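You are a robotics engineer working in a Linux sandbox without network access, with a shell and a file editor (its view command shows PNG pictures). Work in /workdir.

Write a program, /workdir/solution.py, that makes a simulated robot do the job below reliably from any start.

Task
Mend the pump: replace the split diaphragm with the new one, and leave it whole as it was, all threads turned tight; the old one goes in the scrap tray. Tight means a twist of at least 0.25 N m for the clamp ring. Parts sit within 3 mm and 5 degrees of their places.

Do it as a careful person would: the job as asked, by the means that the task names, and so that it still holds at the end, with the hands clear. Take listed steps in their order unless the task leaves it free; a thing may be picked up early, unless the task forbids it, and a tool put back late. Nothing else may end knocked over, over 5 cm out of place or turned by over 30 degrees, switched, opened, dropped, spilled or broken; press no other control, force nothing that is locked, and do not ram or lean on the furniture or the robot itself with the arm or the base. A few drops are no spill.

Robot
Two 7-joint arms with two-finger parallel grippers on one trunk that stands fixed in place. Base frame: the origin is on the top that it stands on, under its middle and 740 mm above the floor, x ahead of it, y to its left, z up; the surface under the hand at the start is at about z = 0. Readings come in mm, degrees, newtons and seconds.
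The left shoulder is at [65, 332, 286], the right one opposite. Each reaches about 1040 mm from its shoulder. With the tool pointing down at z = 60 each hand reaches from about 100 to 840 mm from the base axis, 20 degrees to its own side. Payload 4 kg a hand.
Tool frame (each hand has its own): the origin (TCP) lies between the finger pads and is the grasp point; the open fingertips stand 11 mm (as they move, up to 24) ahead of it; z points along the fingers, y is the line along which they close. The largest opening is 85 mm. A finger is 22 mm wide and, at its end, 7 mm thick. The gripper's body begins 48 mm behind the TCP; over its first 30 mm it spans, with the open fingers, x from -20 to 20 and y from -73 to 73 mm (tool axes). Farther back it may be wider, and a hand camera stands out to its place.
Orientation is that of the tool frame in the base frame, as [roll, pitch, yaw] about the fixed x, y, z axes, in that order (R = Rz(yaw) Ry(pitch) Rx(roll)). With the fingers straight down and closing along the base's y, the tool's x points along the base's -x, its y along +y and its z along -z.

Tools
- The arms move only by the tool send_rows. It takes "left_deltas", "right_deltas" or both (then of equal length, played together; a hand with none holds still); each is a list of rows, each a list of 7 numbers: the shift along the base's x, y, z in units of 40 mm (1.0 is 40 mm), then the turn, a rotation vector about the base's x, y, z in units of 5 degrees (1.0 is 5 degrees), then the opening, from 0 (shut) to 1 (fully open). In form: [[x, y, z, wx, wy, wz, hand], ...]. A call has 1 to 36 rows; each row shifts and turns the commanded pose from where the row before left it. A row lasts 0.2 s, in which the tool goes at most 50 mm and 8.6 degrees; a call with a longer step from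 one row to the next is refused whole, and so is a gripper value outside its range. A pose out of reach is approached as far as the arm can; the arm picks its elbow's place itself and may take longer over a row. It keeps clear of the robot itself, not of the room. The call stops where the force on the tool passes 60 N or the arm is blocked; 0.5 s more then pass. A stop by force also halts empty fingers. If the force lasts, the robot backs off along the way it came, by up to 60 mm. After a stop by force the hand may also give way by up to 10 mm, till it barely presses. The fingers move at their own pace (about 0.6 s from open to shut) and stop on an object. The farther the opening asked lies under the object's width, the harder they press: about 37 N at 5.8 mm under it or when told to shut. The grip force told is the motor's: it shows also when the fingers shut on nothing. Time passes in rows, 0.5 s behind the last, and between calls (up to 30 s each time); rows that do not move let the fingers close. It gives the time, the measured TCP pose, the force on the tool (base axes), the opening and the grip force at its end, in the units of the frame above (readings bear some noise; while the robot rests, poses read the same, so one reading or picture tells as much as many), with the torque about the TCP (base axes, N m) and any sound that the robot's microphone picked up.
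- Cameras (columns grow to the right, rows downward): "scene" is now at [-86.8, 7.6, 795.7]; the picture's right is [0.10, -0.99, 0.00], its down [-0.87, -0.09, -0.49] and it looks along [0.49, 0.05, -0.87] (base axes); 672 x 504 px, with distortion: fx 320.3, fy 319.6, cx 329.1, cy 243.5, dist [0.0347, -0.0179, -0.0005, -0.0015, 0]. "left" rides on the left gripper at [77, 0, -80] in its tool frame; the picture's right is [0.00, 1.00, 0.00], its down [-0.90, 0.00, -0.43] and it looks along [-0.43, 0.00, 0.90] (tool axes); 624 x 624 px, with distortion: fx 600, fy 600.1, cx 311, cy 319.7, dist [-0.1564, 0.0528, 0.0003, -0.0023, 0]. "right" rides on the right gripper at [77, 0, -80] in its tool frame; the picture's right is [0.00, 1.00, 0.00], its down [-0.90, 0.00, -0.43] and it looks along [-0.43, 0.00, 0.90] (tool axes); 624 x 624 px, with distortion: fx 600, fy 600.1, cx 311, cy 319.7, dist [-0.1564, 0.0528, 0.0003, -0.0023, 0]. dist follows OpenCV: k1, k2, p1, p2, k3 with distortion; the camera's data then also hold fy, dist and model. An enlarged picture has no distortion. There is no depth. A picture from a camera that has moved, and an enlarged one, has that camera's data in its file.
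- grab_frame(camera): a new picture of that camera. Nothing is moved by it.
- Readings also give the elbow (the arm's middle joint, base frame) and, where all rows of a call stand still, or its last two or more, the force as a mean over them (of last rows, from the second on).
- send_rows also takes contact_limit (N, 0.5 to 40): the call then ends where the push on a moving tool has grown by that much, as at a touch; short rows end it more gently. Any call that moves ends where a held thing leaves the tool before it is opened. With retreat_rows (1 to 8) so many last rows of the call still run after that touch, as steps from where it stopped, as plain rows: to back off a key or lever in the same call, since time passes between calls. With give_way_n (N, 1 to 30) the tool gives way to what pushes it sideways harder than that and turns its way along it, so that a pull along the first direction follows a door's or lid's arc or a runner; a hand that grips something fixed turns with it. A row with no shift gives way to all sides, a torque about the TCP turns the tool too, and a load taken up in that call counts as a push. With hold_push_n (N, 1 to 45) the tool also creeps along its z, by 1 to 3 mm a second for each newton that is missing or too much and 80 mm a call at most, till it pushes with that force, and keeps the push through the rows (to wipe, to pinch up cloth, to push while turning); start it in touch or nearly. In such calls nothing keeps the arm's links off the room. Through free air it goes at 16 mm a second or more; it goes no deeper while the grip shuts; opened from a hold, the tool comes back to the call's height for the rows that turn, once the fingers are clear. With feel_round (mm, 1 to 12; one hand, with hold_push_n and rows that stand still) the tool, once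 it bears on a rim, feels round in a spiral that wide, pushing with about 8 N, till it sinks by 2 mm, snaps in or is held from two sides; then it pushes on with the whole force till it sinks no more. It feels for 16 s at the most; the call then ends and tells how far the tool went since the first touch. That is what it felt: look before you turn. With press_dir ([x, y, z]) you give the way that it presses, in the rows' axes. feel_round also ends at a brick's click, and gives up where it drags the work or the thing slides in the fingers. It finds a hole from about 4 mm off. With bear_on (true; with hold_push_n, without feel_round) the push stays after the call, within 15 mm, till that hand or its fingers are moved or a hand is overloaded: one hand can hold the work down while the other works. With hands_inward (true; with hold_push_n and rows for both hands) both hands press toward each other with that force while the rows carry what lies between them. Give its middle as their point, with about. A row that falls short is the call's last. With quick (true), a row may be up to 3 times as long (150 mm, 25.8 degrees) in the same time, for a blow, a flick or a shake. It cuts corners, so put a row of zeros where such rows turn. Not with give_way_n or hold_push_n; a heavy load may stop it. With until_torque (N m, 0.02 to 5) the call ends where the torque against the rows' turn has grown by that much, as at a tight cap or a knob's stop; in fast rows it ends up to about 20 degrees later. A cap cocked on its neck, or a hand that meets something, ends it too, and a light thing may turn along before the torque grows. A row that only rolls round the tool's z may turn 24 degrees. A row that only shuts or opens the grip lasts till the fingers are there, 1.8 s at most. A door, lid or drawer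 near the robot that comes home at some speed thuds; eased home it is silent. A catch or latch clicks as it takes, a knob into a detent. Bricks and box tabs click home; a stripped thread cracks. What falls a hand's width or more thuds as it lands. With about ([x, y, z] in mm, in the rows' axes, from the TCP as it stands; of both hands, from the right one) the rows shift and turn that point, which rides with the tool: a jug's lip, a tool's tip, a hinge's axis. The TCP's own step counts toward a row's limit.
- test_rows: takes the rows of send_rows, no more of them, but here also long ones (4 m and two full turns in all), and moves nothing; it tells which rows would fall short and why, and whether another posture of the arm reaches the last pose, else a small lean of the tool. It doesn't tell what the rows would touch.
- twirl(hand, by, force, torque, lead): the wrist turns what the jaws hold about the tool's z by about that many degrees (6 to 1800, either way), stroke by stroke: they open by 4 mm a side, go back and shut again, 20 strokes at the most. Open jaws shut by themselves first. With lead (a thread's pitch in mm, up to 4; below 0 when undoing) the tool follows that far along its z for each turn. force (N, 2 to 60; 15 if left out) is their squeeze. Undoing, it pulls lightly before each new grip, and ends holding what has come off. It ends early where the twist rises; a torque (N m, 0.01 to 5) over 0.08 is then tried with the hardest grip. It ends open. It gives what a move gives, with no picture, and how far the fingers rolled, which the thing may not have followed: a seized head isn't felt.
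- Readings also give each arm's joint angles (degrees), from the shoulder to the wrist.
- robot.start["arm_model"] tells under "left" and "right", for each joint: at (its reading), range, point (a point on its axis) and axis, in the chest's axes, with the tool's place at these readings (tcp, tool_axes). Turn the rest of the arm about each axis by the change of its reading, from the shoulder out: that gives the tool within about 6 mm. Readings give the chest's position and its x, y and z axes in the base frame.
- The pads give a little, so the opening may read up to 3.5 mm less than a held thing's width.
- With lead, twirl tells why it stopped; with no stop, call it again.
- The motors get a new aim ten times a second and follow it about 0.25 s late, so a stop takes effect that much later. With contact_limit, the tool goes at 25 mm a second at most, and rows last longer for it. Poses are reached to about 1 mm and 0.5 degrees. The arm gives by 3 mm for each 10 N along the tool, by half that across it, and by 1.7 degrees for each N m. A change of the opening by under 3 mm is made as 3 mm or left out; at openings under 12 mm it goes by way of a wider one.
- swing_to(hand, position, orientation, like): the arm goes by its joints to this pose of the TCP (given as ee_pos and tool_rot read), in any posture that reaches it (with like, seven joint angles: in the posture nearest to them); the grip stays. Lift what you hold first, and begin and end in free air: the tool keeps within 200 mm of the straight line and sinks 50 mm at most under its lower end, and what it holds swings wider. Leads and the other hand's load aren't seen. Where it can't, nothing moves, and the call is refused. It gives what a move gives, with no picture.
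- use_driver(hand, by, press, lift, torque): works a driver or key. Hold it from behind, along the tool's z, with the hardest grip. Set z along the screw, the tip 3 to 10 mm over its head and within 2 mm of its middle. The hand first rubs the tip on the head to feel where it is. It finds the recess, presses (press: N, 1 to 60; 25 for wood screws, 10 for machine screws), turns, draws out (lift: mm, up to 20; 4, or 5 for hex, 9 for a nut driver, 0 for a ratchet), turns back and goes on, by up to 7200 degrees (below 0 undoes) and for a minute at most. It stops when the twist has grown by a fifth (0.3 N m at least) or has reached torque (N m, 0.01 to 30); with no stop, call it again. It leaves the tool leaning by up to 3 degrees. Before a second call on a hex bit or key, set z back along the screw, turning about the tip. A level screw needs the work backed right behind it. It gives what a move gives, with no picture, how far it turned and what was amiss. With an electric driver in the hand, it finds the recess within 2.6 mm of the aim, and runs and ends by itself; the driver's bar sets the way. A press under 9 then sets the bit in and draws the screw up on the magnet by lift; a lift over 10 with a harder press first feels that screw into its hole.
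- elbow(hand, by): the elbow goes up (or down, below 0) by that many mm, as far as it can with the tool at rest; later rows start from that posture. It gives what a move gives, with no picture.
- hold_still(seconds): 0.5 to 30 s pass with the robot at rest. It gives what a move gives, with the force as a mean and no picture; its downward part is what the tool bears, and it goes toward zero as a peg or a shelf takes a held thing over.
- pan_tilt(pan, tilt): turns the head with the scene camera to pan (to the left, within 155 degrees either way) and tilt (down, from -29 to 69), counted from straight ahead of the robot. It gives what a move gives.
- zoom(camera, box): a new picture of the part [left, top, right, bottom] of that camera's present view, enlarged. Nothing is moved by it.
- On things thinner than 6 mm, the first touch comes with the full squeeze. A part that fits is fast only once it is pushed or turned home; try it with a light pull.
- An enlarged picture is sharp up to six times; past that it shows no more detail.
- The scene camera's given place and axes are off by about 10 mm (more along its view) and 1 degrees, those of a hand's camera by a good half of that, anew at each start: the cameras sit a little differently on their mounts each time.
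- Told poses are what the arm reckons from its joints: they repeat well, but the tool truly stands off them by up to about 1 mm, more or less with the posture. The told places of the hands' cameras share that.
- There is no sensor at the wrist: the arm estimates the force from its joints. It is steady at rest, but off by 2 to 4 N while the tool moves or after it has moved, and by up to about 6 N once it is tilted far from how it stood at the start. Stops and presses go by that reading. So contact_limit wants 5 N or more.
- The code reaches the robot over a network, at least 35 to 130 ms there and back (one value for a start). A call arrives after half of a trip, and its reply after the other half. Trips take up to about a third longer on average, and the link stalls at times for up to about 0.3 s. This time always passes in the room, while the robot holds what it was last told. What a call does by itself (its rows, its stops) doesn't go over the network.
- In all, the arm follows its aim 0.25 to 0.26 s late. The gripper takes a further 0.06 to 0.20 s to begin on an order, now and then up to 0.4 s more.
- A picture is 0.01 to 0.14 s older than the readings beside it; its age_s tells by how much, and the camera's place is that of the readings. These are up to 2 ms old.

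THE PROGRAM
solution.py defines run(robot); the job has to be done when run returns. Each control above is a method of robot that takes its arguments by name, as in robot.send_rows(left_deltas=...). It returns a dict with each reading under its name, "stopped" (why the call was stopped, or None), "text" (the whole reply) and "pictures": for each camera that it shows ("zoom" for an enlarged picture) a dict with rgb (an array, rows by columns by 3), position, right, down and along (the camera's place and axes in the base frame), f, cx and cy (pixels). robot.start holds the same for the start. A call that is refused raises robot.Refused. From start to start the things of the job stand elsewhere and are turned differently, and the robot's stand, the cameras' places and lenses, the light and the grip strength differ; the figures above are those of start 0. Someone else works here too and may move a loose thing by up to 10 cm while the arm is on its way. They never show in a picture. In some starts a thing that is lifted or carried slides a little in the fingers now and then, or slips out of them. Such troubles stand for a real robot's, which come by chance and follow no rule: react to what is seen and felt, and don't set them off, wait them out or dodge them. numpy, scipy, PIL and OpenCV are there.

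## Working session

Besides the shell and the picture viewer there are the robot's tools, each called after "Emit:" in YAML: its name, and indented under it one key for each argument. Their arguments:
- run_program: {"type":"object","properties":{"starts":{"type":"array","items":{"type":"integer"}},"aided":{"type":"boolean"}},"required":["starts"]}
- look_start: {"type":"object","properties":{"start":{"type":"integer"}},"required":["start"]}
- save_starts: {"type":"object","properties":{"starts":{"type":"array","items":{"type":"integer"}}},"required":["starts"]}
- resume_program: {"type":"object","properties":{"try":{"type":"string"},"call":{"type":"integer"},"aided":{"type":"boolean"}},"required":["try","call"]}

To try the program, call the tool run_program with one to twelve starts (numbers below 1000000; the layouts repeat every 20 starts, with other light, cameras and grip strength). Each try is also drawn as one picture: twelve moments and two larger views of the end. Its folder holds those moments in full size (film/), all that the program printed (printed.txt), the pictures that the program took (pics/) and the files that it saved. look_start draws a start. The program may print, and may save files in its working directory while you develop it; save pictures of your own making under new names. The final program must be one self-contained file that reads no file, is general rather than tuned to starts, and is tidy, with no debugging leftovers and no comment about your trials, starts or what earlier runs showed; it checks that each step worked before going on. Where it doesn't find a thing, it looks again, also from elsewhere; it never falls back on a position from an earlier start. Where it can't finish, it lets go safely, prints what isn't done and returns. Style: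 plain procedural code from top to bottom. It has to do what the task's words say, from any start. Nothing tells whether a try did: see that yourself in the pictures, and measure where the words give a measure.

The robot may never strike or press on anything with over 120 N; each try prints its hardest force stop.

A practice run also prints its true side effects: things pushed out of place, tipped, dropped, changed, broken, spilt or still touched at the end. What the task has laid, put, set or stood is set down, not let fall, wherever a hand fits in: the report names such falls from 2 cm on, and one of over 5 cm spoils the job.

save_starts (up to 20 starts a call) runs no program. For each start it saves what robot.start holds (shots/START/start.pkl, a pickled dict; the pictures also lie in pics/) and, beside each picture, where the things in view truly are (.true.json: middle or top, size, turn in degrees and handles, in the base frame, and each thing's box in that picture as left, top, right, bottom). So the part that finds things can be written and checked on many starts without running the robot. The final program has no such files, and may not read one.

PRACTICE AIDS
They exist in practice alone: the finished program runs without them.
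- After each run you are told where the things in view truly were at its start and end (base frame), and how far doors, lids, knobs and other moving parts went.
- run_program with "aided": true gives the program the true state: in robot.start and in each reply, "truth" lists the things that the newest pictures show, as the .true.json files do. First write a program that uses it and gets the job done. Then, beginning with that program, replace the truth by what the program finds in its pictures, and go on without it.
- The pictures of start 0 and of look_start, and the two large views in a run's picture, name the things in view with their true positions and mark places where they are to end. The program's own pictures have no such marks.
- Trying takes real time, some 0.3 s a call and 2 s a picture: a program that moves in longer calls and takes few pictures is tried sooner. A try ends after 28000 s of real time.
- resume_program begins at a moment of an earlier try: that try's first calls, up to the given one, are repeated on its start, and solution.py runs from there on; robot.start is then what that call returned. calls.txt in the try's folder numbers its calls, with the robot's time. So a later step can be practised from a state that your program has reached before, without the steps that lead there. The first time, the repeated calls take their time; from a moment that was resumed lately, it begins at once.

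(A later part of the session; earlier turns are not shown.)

```bash
cd /workdir; python3 - <<'E'
from ed import *
sub(B,"""        'green': (u < -0.45) & (v > -0.25),
""","""        'green': (u < -0.45) & (v > -0.25),
        'deep blue': (u < -0.42) & (v < -0.7),
""")
sub(B,"""            continue  # the robot is grey, too
""","""            continue  # the robot is grey, too
        if name == HEAD and view['masks']['deep blue'][pixels[:, 1], pixels[:, 0]].mean() < 0.3:
            continue  # dark metal has a bluish sheen
""")
sub(A,"""REACH = (255, 705)
""","""REACH = (255, 705)
HAND_CAMERA, HAND_CAMERA_ALONG = np.array([77, 0, -80]), np.array([-0.43, 0, 0.9])
""")
between(F,"def view_pose(","def believable(",'''def view_pose(robot, place, height, twist=None):
    """A pose that looks down on the place from about that height, leaning if the arm can't get over it; or None."""
    place, shoulder = np.r_[place, 0][:3], SHOULDERS[arm['side']][:2]
    span = np.clip(distance(place, shoulder), 235, np.sqrt(695 ** 2 - (height + WRIST_LENGTH - SHOULDERS['left'][2]) ** 2))
    spot = shoulder + span * unit(bearing(place))
    heading = arm['aim'][3] if twist is None else bearing(place) + twist
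    ways = bearing(place) + np.arange(-135, 136, 15)
    poses = [np.r_[spot, height + higher, way, 0] for higher in (0, 40, 80, 120) for way in ways]
    poses += [drawn_back(np.r_[place, way, lean], height - place[2]) for lean in (20, -20, 35, -35) for way in ways]

    def cost(pose):
        sight = tool_turn(pose).inv().apply(place - pose[:3]) - HAND_CAMERA
        off_centre = np.degrees(np.arccos(sight @ HAND_CAMERA_ALONG / np.linalg.norm(sight)))
        return max(pose[2] - height, 0) / 10 + abs(pose[3] - heading) / (100 if twist is None else 10) + 2 * max(off_centre - 14, 0)

    return easiest(robot, poses, arm['opening'], cost=cost, back=0)


def look_from(robot, pose):
    """The view from the pose; None if the hand can't get there or loses its load on the way."""
    if pose is not None and not arm['held'] and abs(reading('joint angles')[2]) > 55:
        untwist_arm(robot)
    return look(robot) if pose is not None and travel(robot, pose) else None


''')
sub(F,"""    spots = spots[(distance(spots, SHOULDERS[arm['side']]) < 800) & (distance(spots, world['pump']) < 600)]
""","""    spots = spots[(distance(spots, SHOULDERS[arm['side']]) < 800) & (distance(spots, world['pump']) < 600) & (spots[:, 0] > 100)]
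""")
sub(F,"""    spin = spin_of(parts[name]['turn']) if name in parts else 0
    for foot in guesses(robot, name):
        parts[name] = dict(foot=foot, turn=about_z(spin))
        if look_closely(robot, name):
            return
        parts[name]['lost'] = True
""","""    last = parts.get(name, dict(foot=np.r_[world['pump'], 0], turn=about_z(0), lost=True))
    for foot in guesses(robot, name, last):
        parts[name] = dict(foot=foot, turn=about_z(spin_of(last['turn'])))
        if look_closely(robot, name):
            return
        parts[name] = dict(last, lost=True)
""")
sub(F,"""def guesses(robot, name):
    \"\"\"Feet where the part may be: where it was, then what wider and wider looks turn up.\"\"\"
    last = parts.get(name)
    if last and not last.get('lost'):
        yield last['foot']
    centre = last['foot'] if last else np.r_[world['pump'], 0]
""","""def guesses(robot, name, last):
    \"\"\"Feet where the part may be: where it was last, then what wider and wider looks turn up.\"\"\"
    centre = last['foot']
    if not last.get('lost'):
        yield centre
""")
E
python3 mkres.py 030_start421 35 "put_in pump head" | cut -c1-100; ./build.sh f_job.py y_res.py z_dev.py
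cat > t21.py <<'E'
from viz import *
e,rgb,view,T=restore('032_start421',0)
class R:
    def test_rows(s,**k): return {'text':''}
arm['opening']=85
for place in ([134,-323,25],[130,-280,20],[200,-330,20],[400,-330,20],[750,-330,20],[800,-400,20]):
    place=np.array(place,float)
    for h,tw in ((place[2]+110,120),(place[2]+110,0),(place[2]+110,-120),(140,None),(250,None)):
        p=view_pose(R(),place,h,tw)
        if p is None: print(place,h,tw,None); continue
        sight = tool_turn(p).inv().apply(place - p[:3]) - HAND_CAMERA
        print(place,h,tw,p,'off',np.degrees(np.arccos(sight @ HAND_CAMERA_ALONG / np.linalg.norm(sight))).round(),'j',joint_angles(p).round())
E
python3 t21.py
```

```text
255 [ 275.5 -227.6  133.    11.4    0. ] {'scrap tray': (array([234.1, -21.2,   0. ]), None), 'new d
1691 ../solution.py
[ 134. -323.   25.] 135.0 120 [ 158.2 -264.7  115.1   67.4   35. ] off 5.0 j [ 55.  25.   0. 136.  -9.  54.   5.]
[ 134. -323.   25.] 135.0 0 [ 196.6 -314.8  115.1    7.4   35. ] off 5.0 j [  7.  27.   0. 131.  -0.  57.  -0.]
[ 134. -323.   25.] 135.0 -120 [ 172.3 -373.1  115.1  -52.6   35. ] off 5.0 j [-40.  25.   0. 136.   9.  54.  -5.]
[ 134. -323.   25.] 140 None [ 173.  -317.9  133.1    7.4   20. ] off 6.0 j [  7.   9.   0. 143.  -0.  48.  -0.]
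[ 134. -323.   25.] 250 None [ 298.  -301.6  250.     7.4    0. ] off 14.0 j [  7.  -6.   0. 123.  -0.  63.  -0.]
[ 130. -280.   20.] 130.0 120 [ 152.3 -249.7  123.4   53.7   20. ] off 5.0 j [ 48.  12.   0. 142.  -3.  46.   3.]
[ 130. -280.   20.] 130.0 0 [ 159.4 -256.5  123.4   38.7   20. ] off 5.0 j [ 39.  12.   0. 142.   0.  46.  -0.]
[ 130. -280.   20.] 130.0 -120 [ 164.5 -264.9  123.4   23.7   20. ] off 5.0 j [ 29.  12.   0. 142.   3.  46.  -3.]
[ 130. -280.   20.] 140 None [ 162.  -254.4  132.8   38.7   20. ] off 6.0 j [ 39.  11.   0. 140.  -0.  49.  -0.]
[ 130. -280.   20.] 250 None [ 248.5 -185.2  250.    38.7    0. ] off 12.0 j [ 39.  -6.   0. 123.  -0.  63.  -0.]
[ 200. -330.   20.] 130.0 120 [ 209.2 -293.5  123.4   75.8   20. ] off 5.0 j [ 40.  12.   0. 143. -17.  43.  22.]
[ 200. -330.   20.] 130.0 0 [ 300.  -328.5  170.     0.8    0. ] off 13.0 j [  1.   2.   0. 134.  -0.  44.  -0.]
[ 200. -330.   20.] 130.0 -120 [ 210.3 -366.2  123.4  -74.2   20. ] off 5.0 j [-38.  12.   0. 143.  17.  43. -22.]
[ 200. -330.   20.] 140 None [ 300.  -328.5  180.    30.8    0. ] off 14.0 j [  1.   1.   0. 133.  -0.  46.  30.]
[ 200. -330.   20.] 250 None [ 300.  -328.5  250.    15.8    0. ] off 7.0 j [  1.  -6.   0. 123.  -0.  63.  15.]
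[ 400. -330.   20.] 130.0 120 [ 400.  -330.   130.   120.3    0. ] off 5.0 j [  0.  19.   0. 122.   0.  39. 120.]
[ 400. -330.   20.] 130.0 0 [ 400.  -330.   130.    15.3    0. ] off 5.0 j [  0.  19.   0. 122.  -0.  39.  15.]
[ 400. -330.   20.] 130.0 -120 [ 400.  -330.   130.  -119.7    0. ] off 5.0 j [   0.   19.    0.  122.    0.   39. -120.]
[ 400. -330.   20.] 140 None [ 400.  -330.   140.    30.3    0. ] off 6.0 j [  0.  18.   0. 121.  -0.  41.  30.]
[ 400. -330.   20.] 250 None [ 400.  -330.   250.    30.3    0. ] off 12.0 j [  0.   8.   0. 110.  -0.  63.  30.]
[ 750. -330.   20.] 130.0 120 [ 742.8 -330.   130.   120.2    0. ] off 5.0 j [  0.  61.   0.  38.   0.  81. 120.]
[ 750. -330.   20.] 130.0 0 [ 742.8 -330.   130.     0.2    0. ] off 7.0 j [ 0. 61.  0. 38. -0. 81. -0.]
[ 750. -330.   20.] 130.0 -120 [ 742.8 -330.   130.  -119.8    0. ] off 5.0 j [   0.   61.    0.   38.    0.   81. -120.]
[ 750. -330.   20.] 140 None [ 740.5 -330.   140.    30.2    0. ] off 8.0 j [ 0. 60.  0. 38. -0. 81. 30.]
[ 750. -330.   20.] 250 None [ 703.9 -330.1  250.   105.2    0. ] off 13.0 j [  0.  50.   0.  38.  -0.  91. 105.]
[ 800. -400.   20.] 130.0 120 [ 740.  -394.4  130.   114.7    0. ] off 15.0 j [ -5.  61.   0.  38.   0.  81. 120.]
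[ 800. -400.   20.] 130.0 0 [ 762.5 -396.5  123.4   -5.3  -20. ] off 5.0 j [-5. 49.  0. 69. -0. 42. -0.]
[ 800. -400.   20.] 130.0 -120 [ 740.  -394.4  130.  -125.3    0. ] off 15.0 j [  -5.   61.    0.   38.    0.   81. -120.]
[ 800. -400.   20.] 140 None [ 737.6 -394.2  140.   129.7    0. ] off 13.0 j [ -5.  60.   0.  38.   0.  81. 135.]
[ 800. -400.   20.] 250 None [ 701.2 -390.9  250.   129.7    0. ] off 12.0 j [ -5.  50.   0.  38.   0.  91. 135.]
```

Emit:
resume_program:
  try: "030_start421"
  call: 255
  aided: true

```text
start 421: the program ran to its end; ended at 629 s after 191 calls; force stops 0; side effects: none; picture: runs/033_start421/film.png
truly, at the start (base frame, mm): new diaphragm middle [537.0, -424.0, 10.0], turned 16.0 degrees; pump head middle [403.0, -233.0, 123.0], turned -45.0 degrees; clamp ring middle [403.0, -233.0, 101.0], turned -45.0 degrees; scrap tray inside top [233.0, -21.0, 4.0], turned -45.0 degrees; pump leaflet middle [500.0, -30.0, 133.0], turned -40.0 degrees; scrap tray middle [233.0, -21.0, 13.0], turned -45.0 degrees
truly, at the end (base frame, mm): pump head middle [403.0, -233.0, 123.0], turned 135.0 degrees; clamp ring middle [403.0, -233.0, 101.0], turned 67.0 degrees; split diaphragm middle [233.0, -20.0, 14.0], turned -44.0 degrees; scrap tray inside top [233.0, -20.0, 4.0], turned -46.0 degrees; pump leaflet middle [500.0, -30.0, 133.0], turned -40.0 degrees; scrap tray middle [233.0, -20.0, 13.0], turned -46.0 degrees
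The pump is mended.
calls 191 pics 22 clock 629.0 real 390
```

```bash
cd /workdir; sh rep2.sh runs/033_start421; python3 - <<'E'
from viz import *
ims=[]
for run,idx in (('033_start421',(0,1,2,4,5,6,8,12)),('030_start420',(5,6,9,10))):
    for i in idx:
        e,rgb,view,T=restore(run,i)
        if HEAD not in T: continue
        mid=np.array(T[HEAD]['centre'],float)
        h=int(min(311,max(60,1.7*24*600/np.linalg.norm(mid-view['centre']))))
        c=np.clip(project(view,mid).astype(int),h,623-h)
        im=np.clip(rgb[:,:,::-1].astype(float)*1.9,0,255).astype(np.uint8)
        ims.append(cv2.resize(im[c[1]-h:c[1]+h,c[0]-h:c[0]+h],(300,300),interpolation=cv2.INTER_CUBIC))
sheet(ims,4)
E
```

```text
== runs/033_start421
[17|3] locate pump head [ 136.1 -323.6 24.1] tilt 99 fit 0.90 m0.3 | err [ 0.2 -1. -0.6] T tilt 98 z -16.0
[52|8] locate pump head [ 565.4 -356.7 25.1] tilt 99 fit 0.93 m0.0 | err [ 0.3 -1.4 0.7] T tilt 99 z -9.0
```

View /workdir/v/a.png

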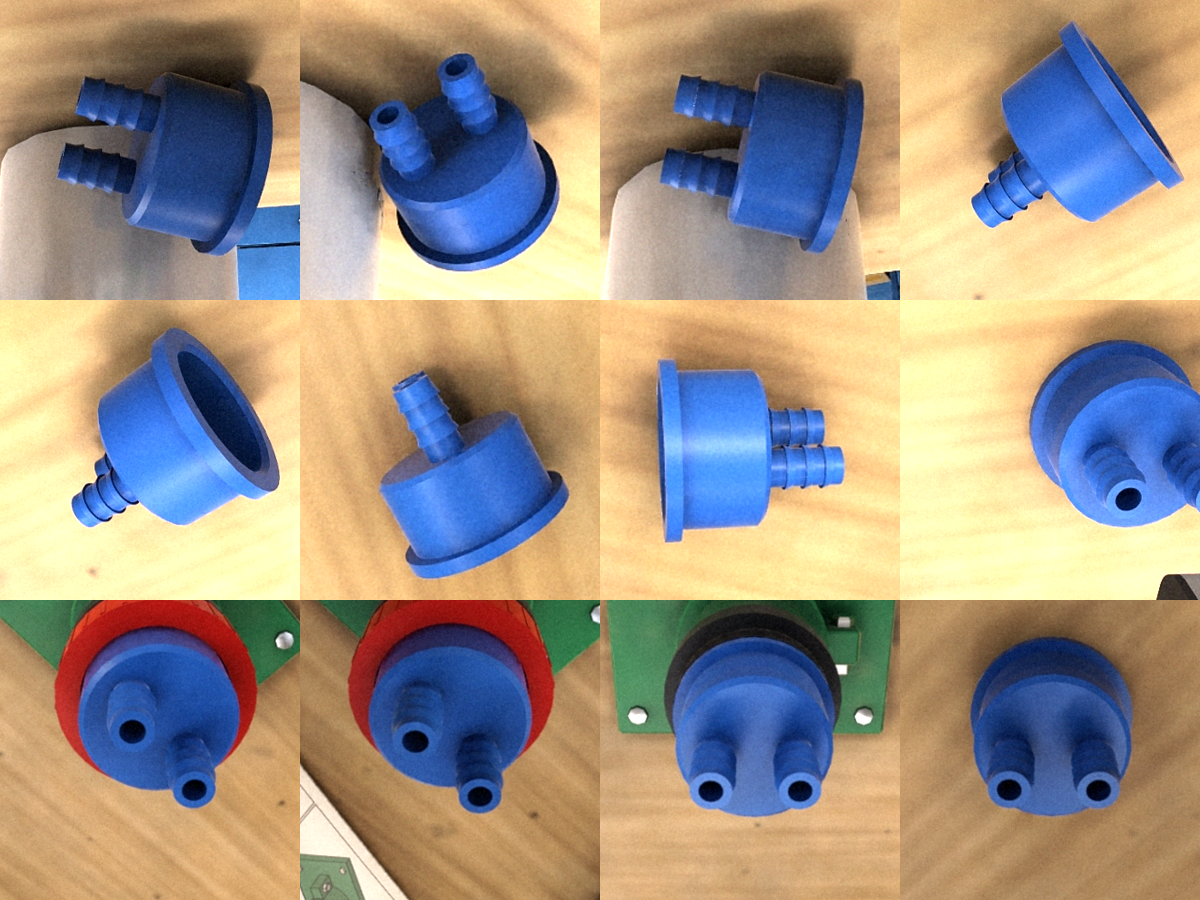

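```bash
cd /workdir; grep -v -E 'turn_ring|^\[test' runs/030_start414/dev.txt | sed -E 's/ fits \[.*//; s/ +/ /g' | cut -c1-170 | sed -n '36,60p'; python3 mkres.py 030_start414 32 "put_in clamp ring" | cut -c1-100; ./build.sh f_job.py y_res.py z_dev.py
```

```text
[193|24] grasp valve block True aim [ 391.4 -460.7 33.5 -15.7 0. ] gap 34.4 21.0
[197|25] check_load valve block True [-0.9 0.1 33.6] tilt 0.2
[199|25] lower valve block True foot [ 0.1 0. 91.8] F [0.3 0.6 0.3] at [0.2 0. ]
[206|26] locate valve block [ 268.8 -150.5 92. ] tilt 0 fit 1.00 m1.0 | err [-1.2 -1.5 -0.5] spin -0.3 T tilt 0 z 92.0 yaw -90.0
[210|27] locate pump head [340. -20.5 0. ] tilt 0 fit 0.99 m1.0 | err [-1. -0.5 0. ] spin -0.4 T tilt 0 z 0.0 yaw -71.0
[214|27] grasp pump head True aim [340. -20.5 29. 18.6 0. ] gap 42.4 20.7
[218|28] check_load pump head True [ 0.9 -0.1 29.2] tilt 0.4
[220|28] lower pump head True foot [ 0.9 0.2 100.4] F [-0.2 0.7 1.6] at [0.7 0.3]
[227|29] locate pump head [ 269.4 -150.4 100. ] tilt 0 fit 1.00 m1.0 | err [-0.6 -0.4 0. ] spin -0.3 T tilt 0 z 100.0 yaw -90.0
[231|30] locate clamp ring [229.8 -0.6 0. ] tilt 0 fit 1.00 m0.0 | err [-1.2 -1.6 0. ] spin 0.0 T tilt 0 z 0.0 yaw 49.0
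[235|30] grasp clamp ring True aim [229.8 -0.6 22. 63.9 0. ] gap 57.2 20.5
[239|31] check_load clamp ring True [-0.1 0.3 21.7] tilt 1.1
[241|31] lower clamp ring True foot [-0.2 -0. 98.1] F [-0.4 -0.8 -1.5] at [-0.3 -0.1]
 ! 242 send_rows ['heard: thud']
[264|36] look_from_all_sides clamp ring True
[264|36] locate clamp ring [ 349.2 -121.4 22.8] tilt 172 fit 1.00 m0.0 | err [-1.2 -0.3 0.9] spin 0.0 T tilt 172 z -1.0 yaw -155.0
[270|36] grasp clamp ring True aim [ 351.4 -115.4 29.2 59.1 32. ] gap 58.0 21.3
[276|36] lower clamp ring True foot [-107.8 281.3 29. ] F [ 1.1 -0.3 2.1] at [0.1 0.1]
[278|36] set_down True pose [154.1 132.4 36. -12.8 -60. ] j [ 101. 67.2 -20.7 76.7 59.2 95.6 -157.8] model [ 108.2 66. 0. 81.9 -49.1 79.2 -152.4]
[299|41] look_from_all_sides clamp ring True
[299|41] locate clamp ring [160.2 123. 29.8] tilt 90 fit 1.00 m0.0 | err [-0.8 -0.9 0.8] spin 0.0 T tilt 90 z -12.0 yaw 84.0
[305|41] grasp clamp ring True aim [172.8 121.7 42.3 -5.9 16. ] gap 58.0 21.5
[310|41] lower clamp ring True foot [-100.6 281. 7.3] F [1.6 0.7 1.9] at [0.4 0.2]
[312|41] set_down True pose [159.1 132.4 22.6 -12.8 -60. ] j [ 101.2 68.4 -19.3 76.5 59.3 94.1 -158.1] model [ 107.7 67.5 0. 81.7 -49.7 78.2 -153.2]
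[317|42] locate clamp ring [168.7 128.2 0. ] tilt 0 fit 1.00 m0.0 | err [-1.3 -0.8 0. ] spin 0.0 T tilt 0 z 0.0 yaw 34.0
248 [ 268.9 -150.4  175.6  -79.     0. ] {'scrap tray': (array([299.4, 118.9,   0. ]), None), 'new d
1691 ../solution.py
```

Emit:
resume_program:
  try: "030_start414"
  call: 248
  aided: true

```text
start 414: the program ran to its end; ended at 724 s after 234 calls; force stops 0; side effects: none; picture: runs/034_start414/film.png
truly, at the start (base frame, mm): new diaphragm middle [350.0, -284.0, 10.0], turned 42.0 degrees; pump head middle [270.0, -150.0, 123.0], turned -90.0 degrees; clamp ring middle [270.0, -150.0, 101.0], turned -90.0 degrees; scrap tray inside top [300.0, 120.0, 4.0], turned -90.0 degrees; pump leaflet middle [530.0, -26.0, 133.0], turned -96.0 degrees; scrap tray middle [300.0, 120.0, 13.0], turned -90.0 degrees
truly, at the end (base frame, mm): pump head middle [270.0, -150.0, 123.0], turned 91.0 degrees; clamp ring middle [270.0, -150.0, 101.0], turned -23.0 degrees; split diaphragm middle [301.0, 120.0, 14.0], turned -73.0 degrees; scrap tray inside top [300.0, 120.0, 4.0], turned -90.0 degrees; pump leaflet middle [530.0, -26.0, 133.0], turned -96.0 degrees; scrap tray middle [300.0, 120.0, 13.0], turned -90.0 degrees; fuse block middle [325.0, 688.0, 9.0], turned -90.0 degrees
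The pump is mended.
calls 234 pics 32 clock 724.4 real 474
```

```bash
cd /workdir; grep -v -E 'turn_ring|^\[test' runs/034_start414/dev.txt | sed -E 's/ fits \[.*//; s/ j \[.*//; s/ +/ /g' | cut -c1-150 | grep -v -E 'lower|set_down'; grep -E '^ *(23[5-9]|24[0-4])' runs/030_start414/calls.txt | cut -c1-260
```

```text
[21|4] look_from_all_sides clamp ring True
[21|4] locate clamp ring [ 349. -121.5 22.6] tilt 171 fit 1.00 m0.0 | err [-1.4 -0.5 0.7] spin 0.0 T tilt 172 z -1.0 yaw -155.0
[27|4] grasp clamp ring True aim [ 351. -115.5 28.9 61. 32. ] gap 58.4 21.1
[43|5] untwist_arm right [169.6 130. 330.5 58. 0.1]
[54|8] look_from_all_sides clamp ring True
[54|8] locate clamp ring [161.6 143.6 29.3] tilt 90 fit 0.96 m0.0 | err [-0.5 -1.2 0.2] spin 0.0 T tilt 90 z -4.0 yaw 85.0
[60|8] grasp clamp ring True aim [174.1 142.5 41.7 -4.8 16. ] gap 57.2 20.4
[72|9] locate clamp ring [172. 128.1 0. ] tilt 0 fit 1.00 m0.0 | err [-1. -0.9 0. ] spin 0.0 T tilt 0 z 0.0 yaw -5.0
[75|9] untwist_arm right [170.9 129.7 329.4 57.5 -0.1]
[90|13] look_from_all_sides pump head False
[90|13] look_closely pump head FAILED
[103|17] look_closely pump head FAILED
[113|20] locate pump head [383.6 -30.8 0. ] tilt 0 fit 0.97 m1.0 | err [-1.4 -0.8 0. ] spin 0.5 T tilt 0 z 0.0 yaw 174.0
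[117|21] locate valve block [ 268.1 -151.1 92. ] tilt 0 fit 1.00 m1.0 | err [-1.9 -1.1 -0.5] spin 0.3 T tilt 0 z 92.0 yaw -87.0
[121|22] locate pump head [383.9 -30.9 0. ] tilt 0 fit 0.99 m1.0 | err [-1.1 -0.9 0. ] spin 0.5 T tilt 0 z 0.0 yaw 174.0
[125|22] grasp pump head True aim [383.9 -30.9 29. 159.5 0. ] gap 42.0 21.3
[130|23] check_load pump head True [ 0.2 -0.2 28.4] tilt 0.6
[139|24] locate pump head [ 269.1 -150.3 100. ] tilt 0 fit 1.00 m1.0 | err [-0.9 -0.3 0. ] spin -0.4 T tilt 0 z 100.0 yaw 89.0
[143|25] locate clamp ring [172. 127.9 0. ] tilt 0 fit 1.00 m0.0 | err [-1. -1.1 0. ] spin 0.0 T tilt 0 z 0.0 yaw -5.0
[147|25] grasp clamp ring True aim [172. 127.9 22. 57.7 0. ] gap 57.6 21.0
[151|26] check_load clamp ring True [-0.2 0.1 21.7] tilt 1.5
[160|27] locate clamp ring [ 269. -150.1 98.6] tilt 0 fit 0.99 m0.0 | err [-1. -0.1 0.6] spin 0.0 T tilt 0 z 98.0 yaw -13.0
[164|28] locate pump head [ 268.9 -150.1 100. ] tilt 0 fit 0.84 m1.0 | err [-1.1 -0.1 0. ] spin -0.4 T tilt 0 z 100.0 yaw 95.0
[173|29] locate pump head [ 268.9 -150.1 100. ] tilt 0 fit 0.88 m1.0 | err [-1.1 -0.1 0. ] spin -1.2 T tilt 0 z 100.0 yaw 91.0
[227|30] locate clamp ring [ 269.1 -150.7 92. ] tilt 0 fit 0.90 m0.0 | err [-0.9 -0.7 0. ] spin 0.0 T tilt 0 z 92.0 yaw -23.0
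[231|31] locate pump head [ 268.8 -149.7 100. ] tilt 0 fit 0.74 m1.0 | err [-1.2 0.3 0. ] spin -1.4 T tilt 0 z 100.0 yaw 91.0
The pump is mended.
calls 234 pics 32 clock 724.4 real 474
235 330.2 s send_rows
236 331.6 s send_rows
237 331.6 s test_rows
238 335.7 s send_rows
239 335.8 s grab_frame
240 337.1 s send_rows
241 343.5 s send_rows
242 344.6 s send_rows
243 345.8 s send_rows
244 347.1 s send_rows
```

```bash
cd /workdir; cp solution.py /tmp/sol_keep.py; cat > solution.py <<'E'
def run(robot):
    def show(tag, r):
        print(tag, [r['right_'+k] for k in ('ee_pos','ft_force','moment','finger_gap','grasp_force')], r['stopped'], [l for l in r['text'].split('\n') if 'heard' in l])
    def truth():
        r = robot.grab_frame(camera='right'); t = r['truth']; t = t if isinstance(t, list) else t['things']
        print('   ', [(o['name'], o['centre'], o['yaw'], o['tilt']) for o in t if o['name'] in ('clamp ring','pump head')])
    show('start', robot.start)
    show('open', robot.send_rows(right_deltas=[[0]*6+[74/85]]*2)); truth()
    show('wait', robot.hold_still(seconds=1)); truth()
E
grep -h -E 'lower clamp ring True foot \[ ?-?[01]\.' runs/029*/dev.txt runs/030*/dev.txt | sed -E 's/.*foot//; s/ +/ /g' | head -30
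```

```text
 [-0.1 -0.1 97.7] F [-0.8 0.2 0.9] at [0. 0.]
 [ 0. -0.2 97.9] F [ 2.4 1.6 -1.8] at [ 0.1 -0.3]
 [ 0.1 -0.3 98.4] F [ 0.6 -0.3 0.2] at [ 0.2 -0.3]
 [-0.2 -0. 98.3] F [-0.5 -0.4 1. ] at [-0.3 -0.1]
 [ 0. -0.1 98.2] F [1.5 0.5 1.9] at [ 0.1 -0.2]
 [-0.2 -0. 98.3] F [-0.3 -2.3 2. ] at [-0.2 0.1]
 [ 0. -0.3 98.3] F [-0.2 -2.5 1.5] at [-0.1 -0.3]
 [ 0.2 0.2 98.4] F [0.9 0.2 0.9] at [0.2 0.1]
 [-0.3 0.7 98.2] F [-1.5 -0.5 -0.2] at [-0.3 0.6]
 [-0.4 0.1 98.2] F [ 0.5 -0.4 1. ] at [-0.3 0. ]
 [ 0.1 -0. 98.3] F [ 1.4 -1.2 0.1] at [0.1 0. ]
 [-0.3 0.2 98. ] F [0.1 1.6 2.1] at [-0.3 0.3]
 [-0.1 -0.5 98.8] F [0.6 1. 2.6] at [ 0. -0.4]
 [-0.4 0.3 96.9] F [-0.6 -1.9 1.2] at [-0.3 0.4]
 [-0.2 -0. 98.1] F [-0.4 -0.8 -1.5] at [-0.3 -0.1]
 [-0.1 -0.3 98.2] F [1.5 0.9 1.7] at [-0.1 -0.4]
 [ 0.1 -0.2 98.1] F [-0.2 -0.2 0.8] at [ 0.2 -0.1]
 [-0.5 -0.4 97.9] F [2.4 1.9 0.9] at [-0.5 -0.4]
 [-0.5 -0.2 98.1] F [-1.1 -1.2 2.5] at [-0.5 -0.2]
 [ 0. -0.1 98.3] F [0.2 1. 1.4] at [0.1 0. ]
 [ 0.1 -0.3 98.3] F [-0.1 0.2 1.7] at [ 0.2 -0.2]
 [ 0.3 0.3 97.9] F [-0.3 0.8 0.2] at [0.3 0.3]
 [ 0.6 0.1 98.1] F [ 0.1 -1.4 0.8] at [0.5 0.1]
 [ -0.6 131. -0.9] F [-0.3 0.3 0. ] at [-0.1 0.3]
 [ 0.7 0.8 98.5] F [ 0.1 -1.6 -3.8] at [0.8 0.6]
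```

Emit:
resume_program:
  try: "030_start414"
  call: 241
  aided: true

```text
start 414: the program ran to its end; ended at 346 s after 4 calls; force stops 0; side effects: none; picture: runs/035_start414/film.png
truly, at the start (base frame, mm): new diaphragm middle [350.0, -284.0, 10.0], turned 42.0 degrees; pump head middle [270.0, -150.0, 123.0], turned -90.0 degrees; clamp ring middle [270.0, -150.0, 101.0], turned -90.0 degrees; scrap tray inside top [300.0, 120.0, 4.0], turned -90.0 degrees; pump leaflet middle [530.0, -26.0, 133.0], turned -96.0 degrees; scrap tray middle [300.0, 120.0, 13.0], turned -90.0 degrees
truly, at the end (base frame, mm): valve block middle [270.0, -150.0, 104.0], turned -87.0 degrees; pump head middle [385.0, -30.0, 23.0], turned 174.0 degrees; clamp ring middle [349.0, -121.0, 13.0], turned -155.0 degrees; split diaphragm middle [301.0, 120.0, 14.0], turned -73.0 degrees; scrap tray inside top [300.0, 120.0, 4.0], turned -90.0 degrees; pump leaflet middle [530.0, -26.0, 133.0], turned -96.0 degrees; scrap tray middle [300.0, 120.0, 13.0], turned -90.0 degrees; fuse block middle [325.0, 688.0, 9.0], turned -90.0 degrees
start [[268.5, -150.5, 119.7], [-0.4, -0.8, -1.5], [0.04, -0.11, -0.16], 57.2, 20.8] stopped in row 29 (right hand): the force on the tool changed by as much as was asked; the commanded pose now lies on the row's line, as far along as the tool got []
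open [[268.7, -150.3, 119.8], [0.1, -0.8, -1.4], [0.09, -0.1, -0.13], 74.4, 0.1] None ['heard: thud']
    [('pump head', [385.0, -30.0, 23.0], 174.0, 0), ('clamp ring', [349.0, -121.0, 13.0], -155.0, 172)]
wait [[268.7, -150.3, 119.8], [0.1, -1.0, -1.3], [0.1, -0.1, -0.14], 74.4, 0.1] None []
    [('pump head', [385.0, -30.0, 23.0], 174.0, 0), ('clamp ring', [349.0, -121.0, 13.0], -155.0, 172)]
```

```bash
cd /workdir; cat > solution.py <<'E'
def run(robot):
    def show(tag, r):
        print(tag, [r['right_'+k] for k in ('ee_pos','ft_force','moment','finger_gap','grasp_force')], (r['stopped'] or '')[:40], [l for l in r['text'].split('\n') if 'heard' in l])
    def truth():
        r = robot.grab_frame(camera='right'); t = r['truth']; t = t if isinstance(t, list) else t['things']
        print('   ', [(o['name'], o['centre'], o['yaw'], o['tilt'], o['foot_top_z']) for o in t if o['name'] in ('clamp ring','pump head')])
    truth()
    show('wait', robot.hold_still(seconds=0.5)); truth()
    for g in (53, 56.5, 60, 64, 74):
        show(g, robot.send_rows(right_deltas=[[0]*6+[g/85]]*2)); truth()
E
```

```text
(no output)
```

Emit:
resume_program:
  try: "030_start414"
  call: 241
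  aided: true

```text
start 414: the program ran to its end; ended at 351 s after 13 calls; force stops 0; side effects: none; picture: runs/036_start414/film.png
truly, at the start (base frame, mm): new diaphragm middle [350.0, -284.0, 10.0], turned 42.0 degrees; pump head middle [270.0, -150.0, 123.0], turned -90.0 degrees; clamp ring middle [270.0, -150.0, 101.0], turned -90.0 degrees; scrap tray inside top [300.0, 120.0, 4.0], turned -90.0 degrees; pump leaflet middle [530.0, -26.0, 133.0], turned -96.0 degrees; scrap tray middle [300.0, 120.0, 13.0], turned -90.0 degrees
truly, at the end (base frame, mm): pump head middle [269.0, -150.0, 123.0], turned -82.0 degrees; clamp ring middle [270.0, -150.0, 107.0], turned 30.0 degrees; split diaphragm middle [301.0, 120.0, 14.0], turned -73.0 degrees; scrap tray inside top [300.0, 120.0, 4.0], turned -90.0 degrees; pump leaflet middle [530.0, -26.0, 133.0], turned -96.0 degrees; scrap tray middle [300.0, 120.0, 13.0], turned -90.0 degrees; fuse block middle [325.0, 688.0, 9.0], turned -90.0 degrees
    [('pump head', [271.0, -149.0, 123.0], -82.0, 0, [100.0, 146.0]), ('clamp ring', [271.0, -148.0, 110.0], 29.0, 2, [100.0, 120.0])]
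wait [[268.9, -150.3, 119.9], [0.0, -0.9, -1.5], [0.08, -0.11, -0.13], 57.2, 20.7]  []
    [('pump head', [271.0, -149.0, 123.0], -82.0, 0, [100.0, 146.0]), ('clamp ring', [271.0, -148.0, 110.0], 29.0, 2, [100.0, 120.0])]
53 [[268.8, -150.3, 119.9], [-0.1, -0.9, -1.5], [0.08, -0.11, -0.13], 57.2, 20.4]  []
    [('pump head', [271.0, -149.0, 123.0], -82.0, 0, [100.0, 146.0]), ('clamp ring', [271.0, -148.0, 110.0], 29.0, 2, [100.0, 120.0])]
56.5 [[269.0, -150.5, 119.9], [0.9, -1.0, -0.8], [-0.05, -0.1, -0.15], 56.8, 0.2]  []
    [('pump head', [269.0, -150.0, 123.0], -82.0, 0, [100.0, 146.0]), ('clamp ring', [270.0, -150.0, 107.0], 30.0, 0, [98.0, 116.0])]
60 [[269.0, -150.5, 119.9], [0.3, 0.0, -0.8], [-0.04, -0.05, -0.13], 60.0, 0.0]  []
    [('pump head', [269.0, -150.0, 123.0], -82.0, 0, [100.0, 146.0]), ('clamp ring', [270.0, -150.0, 107.0], 30.0, 0, [98.0, 116.0])]
64 [[269.0, -150.5, 119.8], [0.2, 0.1, -1.0], [-0.06, -0.06, -0.14], 64.0, 0.1]  []
    [('pump head', [269.0, -150.0, 123.0], -82.0, 0, [100.0, 146.0]), ('clamp ring', [270.0, -150.0, 107.0], 30.0, 0, [98.0, 116.0])]
74 [[269.0, -150.5, 119.8], [0.2, 0.0, -0.9], [-0.04, -0.07, -0.14], 74.0, 0.1]  []
    [('pump head', [269.0, -150.0, 123.0], -82.0, 0, [100.0, 146.0]), ('clamp ring', [270.0, -150.0, 107.0], 30.0, 0, [98.0, 116.0])]
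```

```bash
cd /workdir; cat > exp_rel.py <<'E'
def run(robot):
    def show(tag, r):
        print(tag, [r['right_'+k] for k in ('ft_force','finger_gap','grasp_force')], r['clock'], [l for l in r['text'].split('\n') if 'heard' in l])
    def truth():
        r = robot.grab_frame(camera='right'); t = r['truth']; t = t if isinstance(t, list) else t['things']
        print('   ', [(o['name'], o['centre'], o['yaw'], o['tilt']) for o in t if o['name'] in ('clamp ring','pump head')])
    for g in SEQ:
        show(g, robot.hold_still(seconds=0.5) if g == 0 else robot.send_rows(right_deltas=[[0]*6+[g/85]]*2))
    truth()
E
(cat exp_rel.py; echo "SEQ=(0,0,74)") > solution.py
```

```text
(no output)
```

Emit:
resume_program:
  try: "030_start414"
  call: 241
  aided: true

```text
start 414: the program ran to its end; ended at 347 s after 4 calls; force stops 0; side effects: none; picture: runs/037_start414/film.png
truly, at the start (base frame, mm): new diaphragm middle [350.0, -284.0, 10.0], turned 42.0 degrees; pump head middle [270.0, -150.0, 123.0], turned -90.0 degrees; clamp ring middle [270.0, -150.0, 101.0], turned -90.0 degrees; scrap tray inside top [300.0, 120.0, 4.0], turned -90.0 degrees; pump leaflet middle [530.0, -26.0, 133.0], turned -96.0 degrees; scrap tray middle [300.0, 120.0, 13.0], turned -90.0 degrees
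truly, at the end (base frame, mm): pump head middle [269.0, -150.0, 123.0], turned -82.0 degrees; clamp ring middle [270.0, -150.0, 107.0], turned 30.0 degrees; split diaphragm middle [301.0, 120.0, 14.0], turned -73.0 degrees; scrap tray inside top [300.0, 120.0, 4.0], turned -90.0 degrees; pump leaflet middle [530.0, -26.0, 133.0], turned -96.0 degrees; scrap tray middle [300.0, 120.0, 13.0], turned -90.0 degrees; fuse block middle [325.0, 688.0, 9.0], turned -90.0 degrees
0 [[0.1, -0.8, -1.5], 57.2, 21.1] 344.5 []
0 [[-0.1, -1.0, -1.6], 57.2, 21.2] 345.6 []
74 [[0.0, -0.9, -1.2], 74.4, 0.1] 346.9 []
    [('pump head', [269.0, -150.0, 123.0], -82.0, 0), ('clamp ring', [270.0, -150.0, 107.0], 30.0, 0)]
```

```bash
cd /workdir; (cat exp_rel.py; echo "SEQ=(58,74)") > solution.py
```

```text
(no output)
```

Emit:
resume_program:
  try: "030_start414"
  call: 241
  aided: true

```text
start 414: the program ran to its end; ended at 346 s after 3 calls; force stops 0; side effects: none; picture: runs/038_start414/film.png
truly, at the start (base frame, mm): new diaphragm middle [350.0, -284.0, 10.0], turned 42.0 degrees; pump head middle [270.0, -150.0, 123.0], turned -90.0 degrees; clamp ring middle [270.0, -150.0, 101.0], turned -90.0 degrees; scrap tray inside top [300.0, 120.0, 4.0], turned -90.0 degrees; pump leaflet middle [530.0, -26.0, 133.0], turned -96.0 degrees; scrap tray middle [300.0, 120.0, 13.0], turned -90.0 degrees
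truly, at the end (base frame, mm): new diaphragm middle [269.0, -150.0, 98.0], turned 77.0 degrees; valve block middle [270.0, -150.0, 104.0], turned -96.0 degrees; pump head middle [385.0, -92.0, 21.0], turned -38.0 degrees; clamp ring middle [385.0, -93.0, 9.0], turned -151.0 degrees; split diaphragm middle [301.0, 120.0, 14.0], turned -73.0 degrees; scrap tray inside top [300.0, 120.0, 4.0], turned -90.0 degrees; pump leaflet middle [530.0, -26.0, 133.0], turned -96.0 degrees; scrap tray middle [300.0, 120.0, 13.0], turned -90.0 degrees; fuse block middle [325.0, 688.0, 9.0], turned -90.0 degrees
58 [[0.1, -0.8, -1.4], 58.4, 0.1] 344.9 ['heard: thud']
74 [[0.0, -0.9, -1.4], 74.4, 0.1] 346.1 []
    [('pump head', [385.0, -92.0, 21.0], -38.0, 139), ('clamp ring', [385.0, -93.0, 9.0], -151.0, 180)]
```

```bash
cd /workdir; sed -i "s/^_SEED = 0; _PDROP = 0;.*/_SEED = 7; _PDROP = 0.3; _KINDS = ['pump', 'pump', 'carry']/" src/z_dev.py; ./build.sh f_job.py z_dev.py
```

```text
1681 ../solution.py
```

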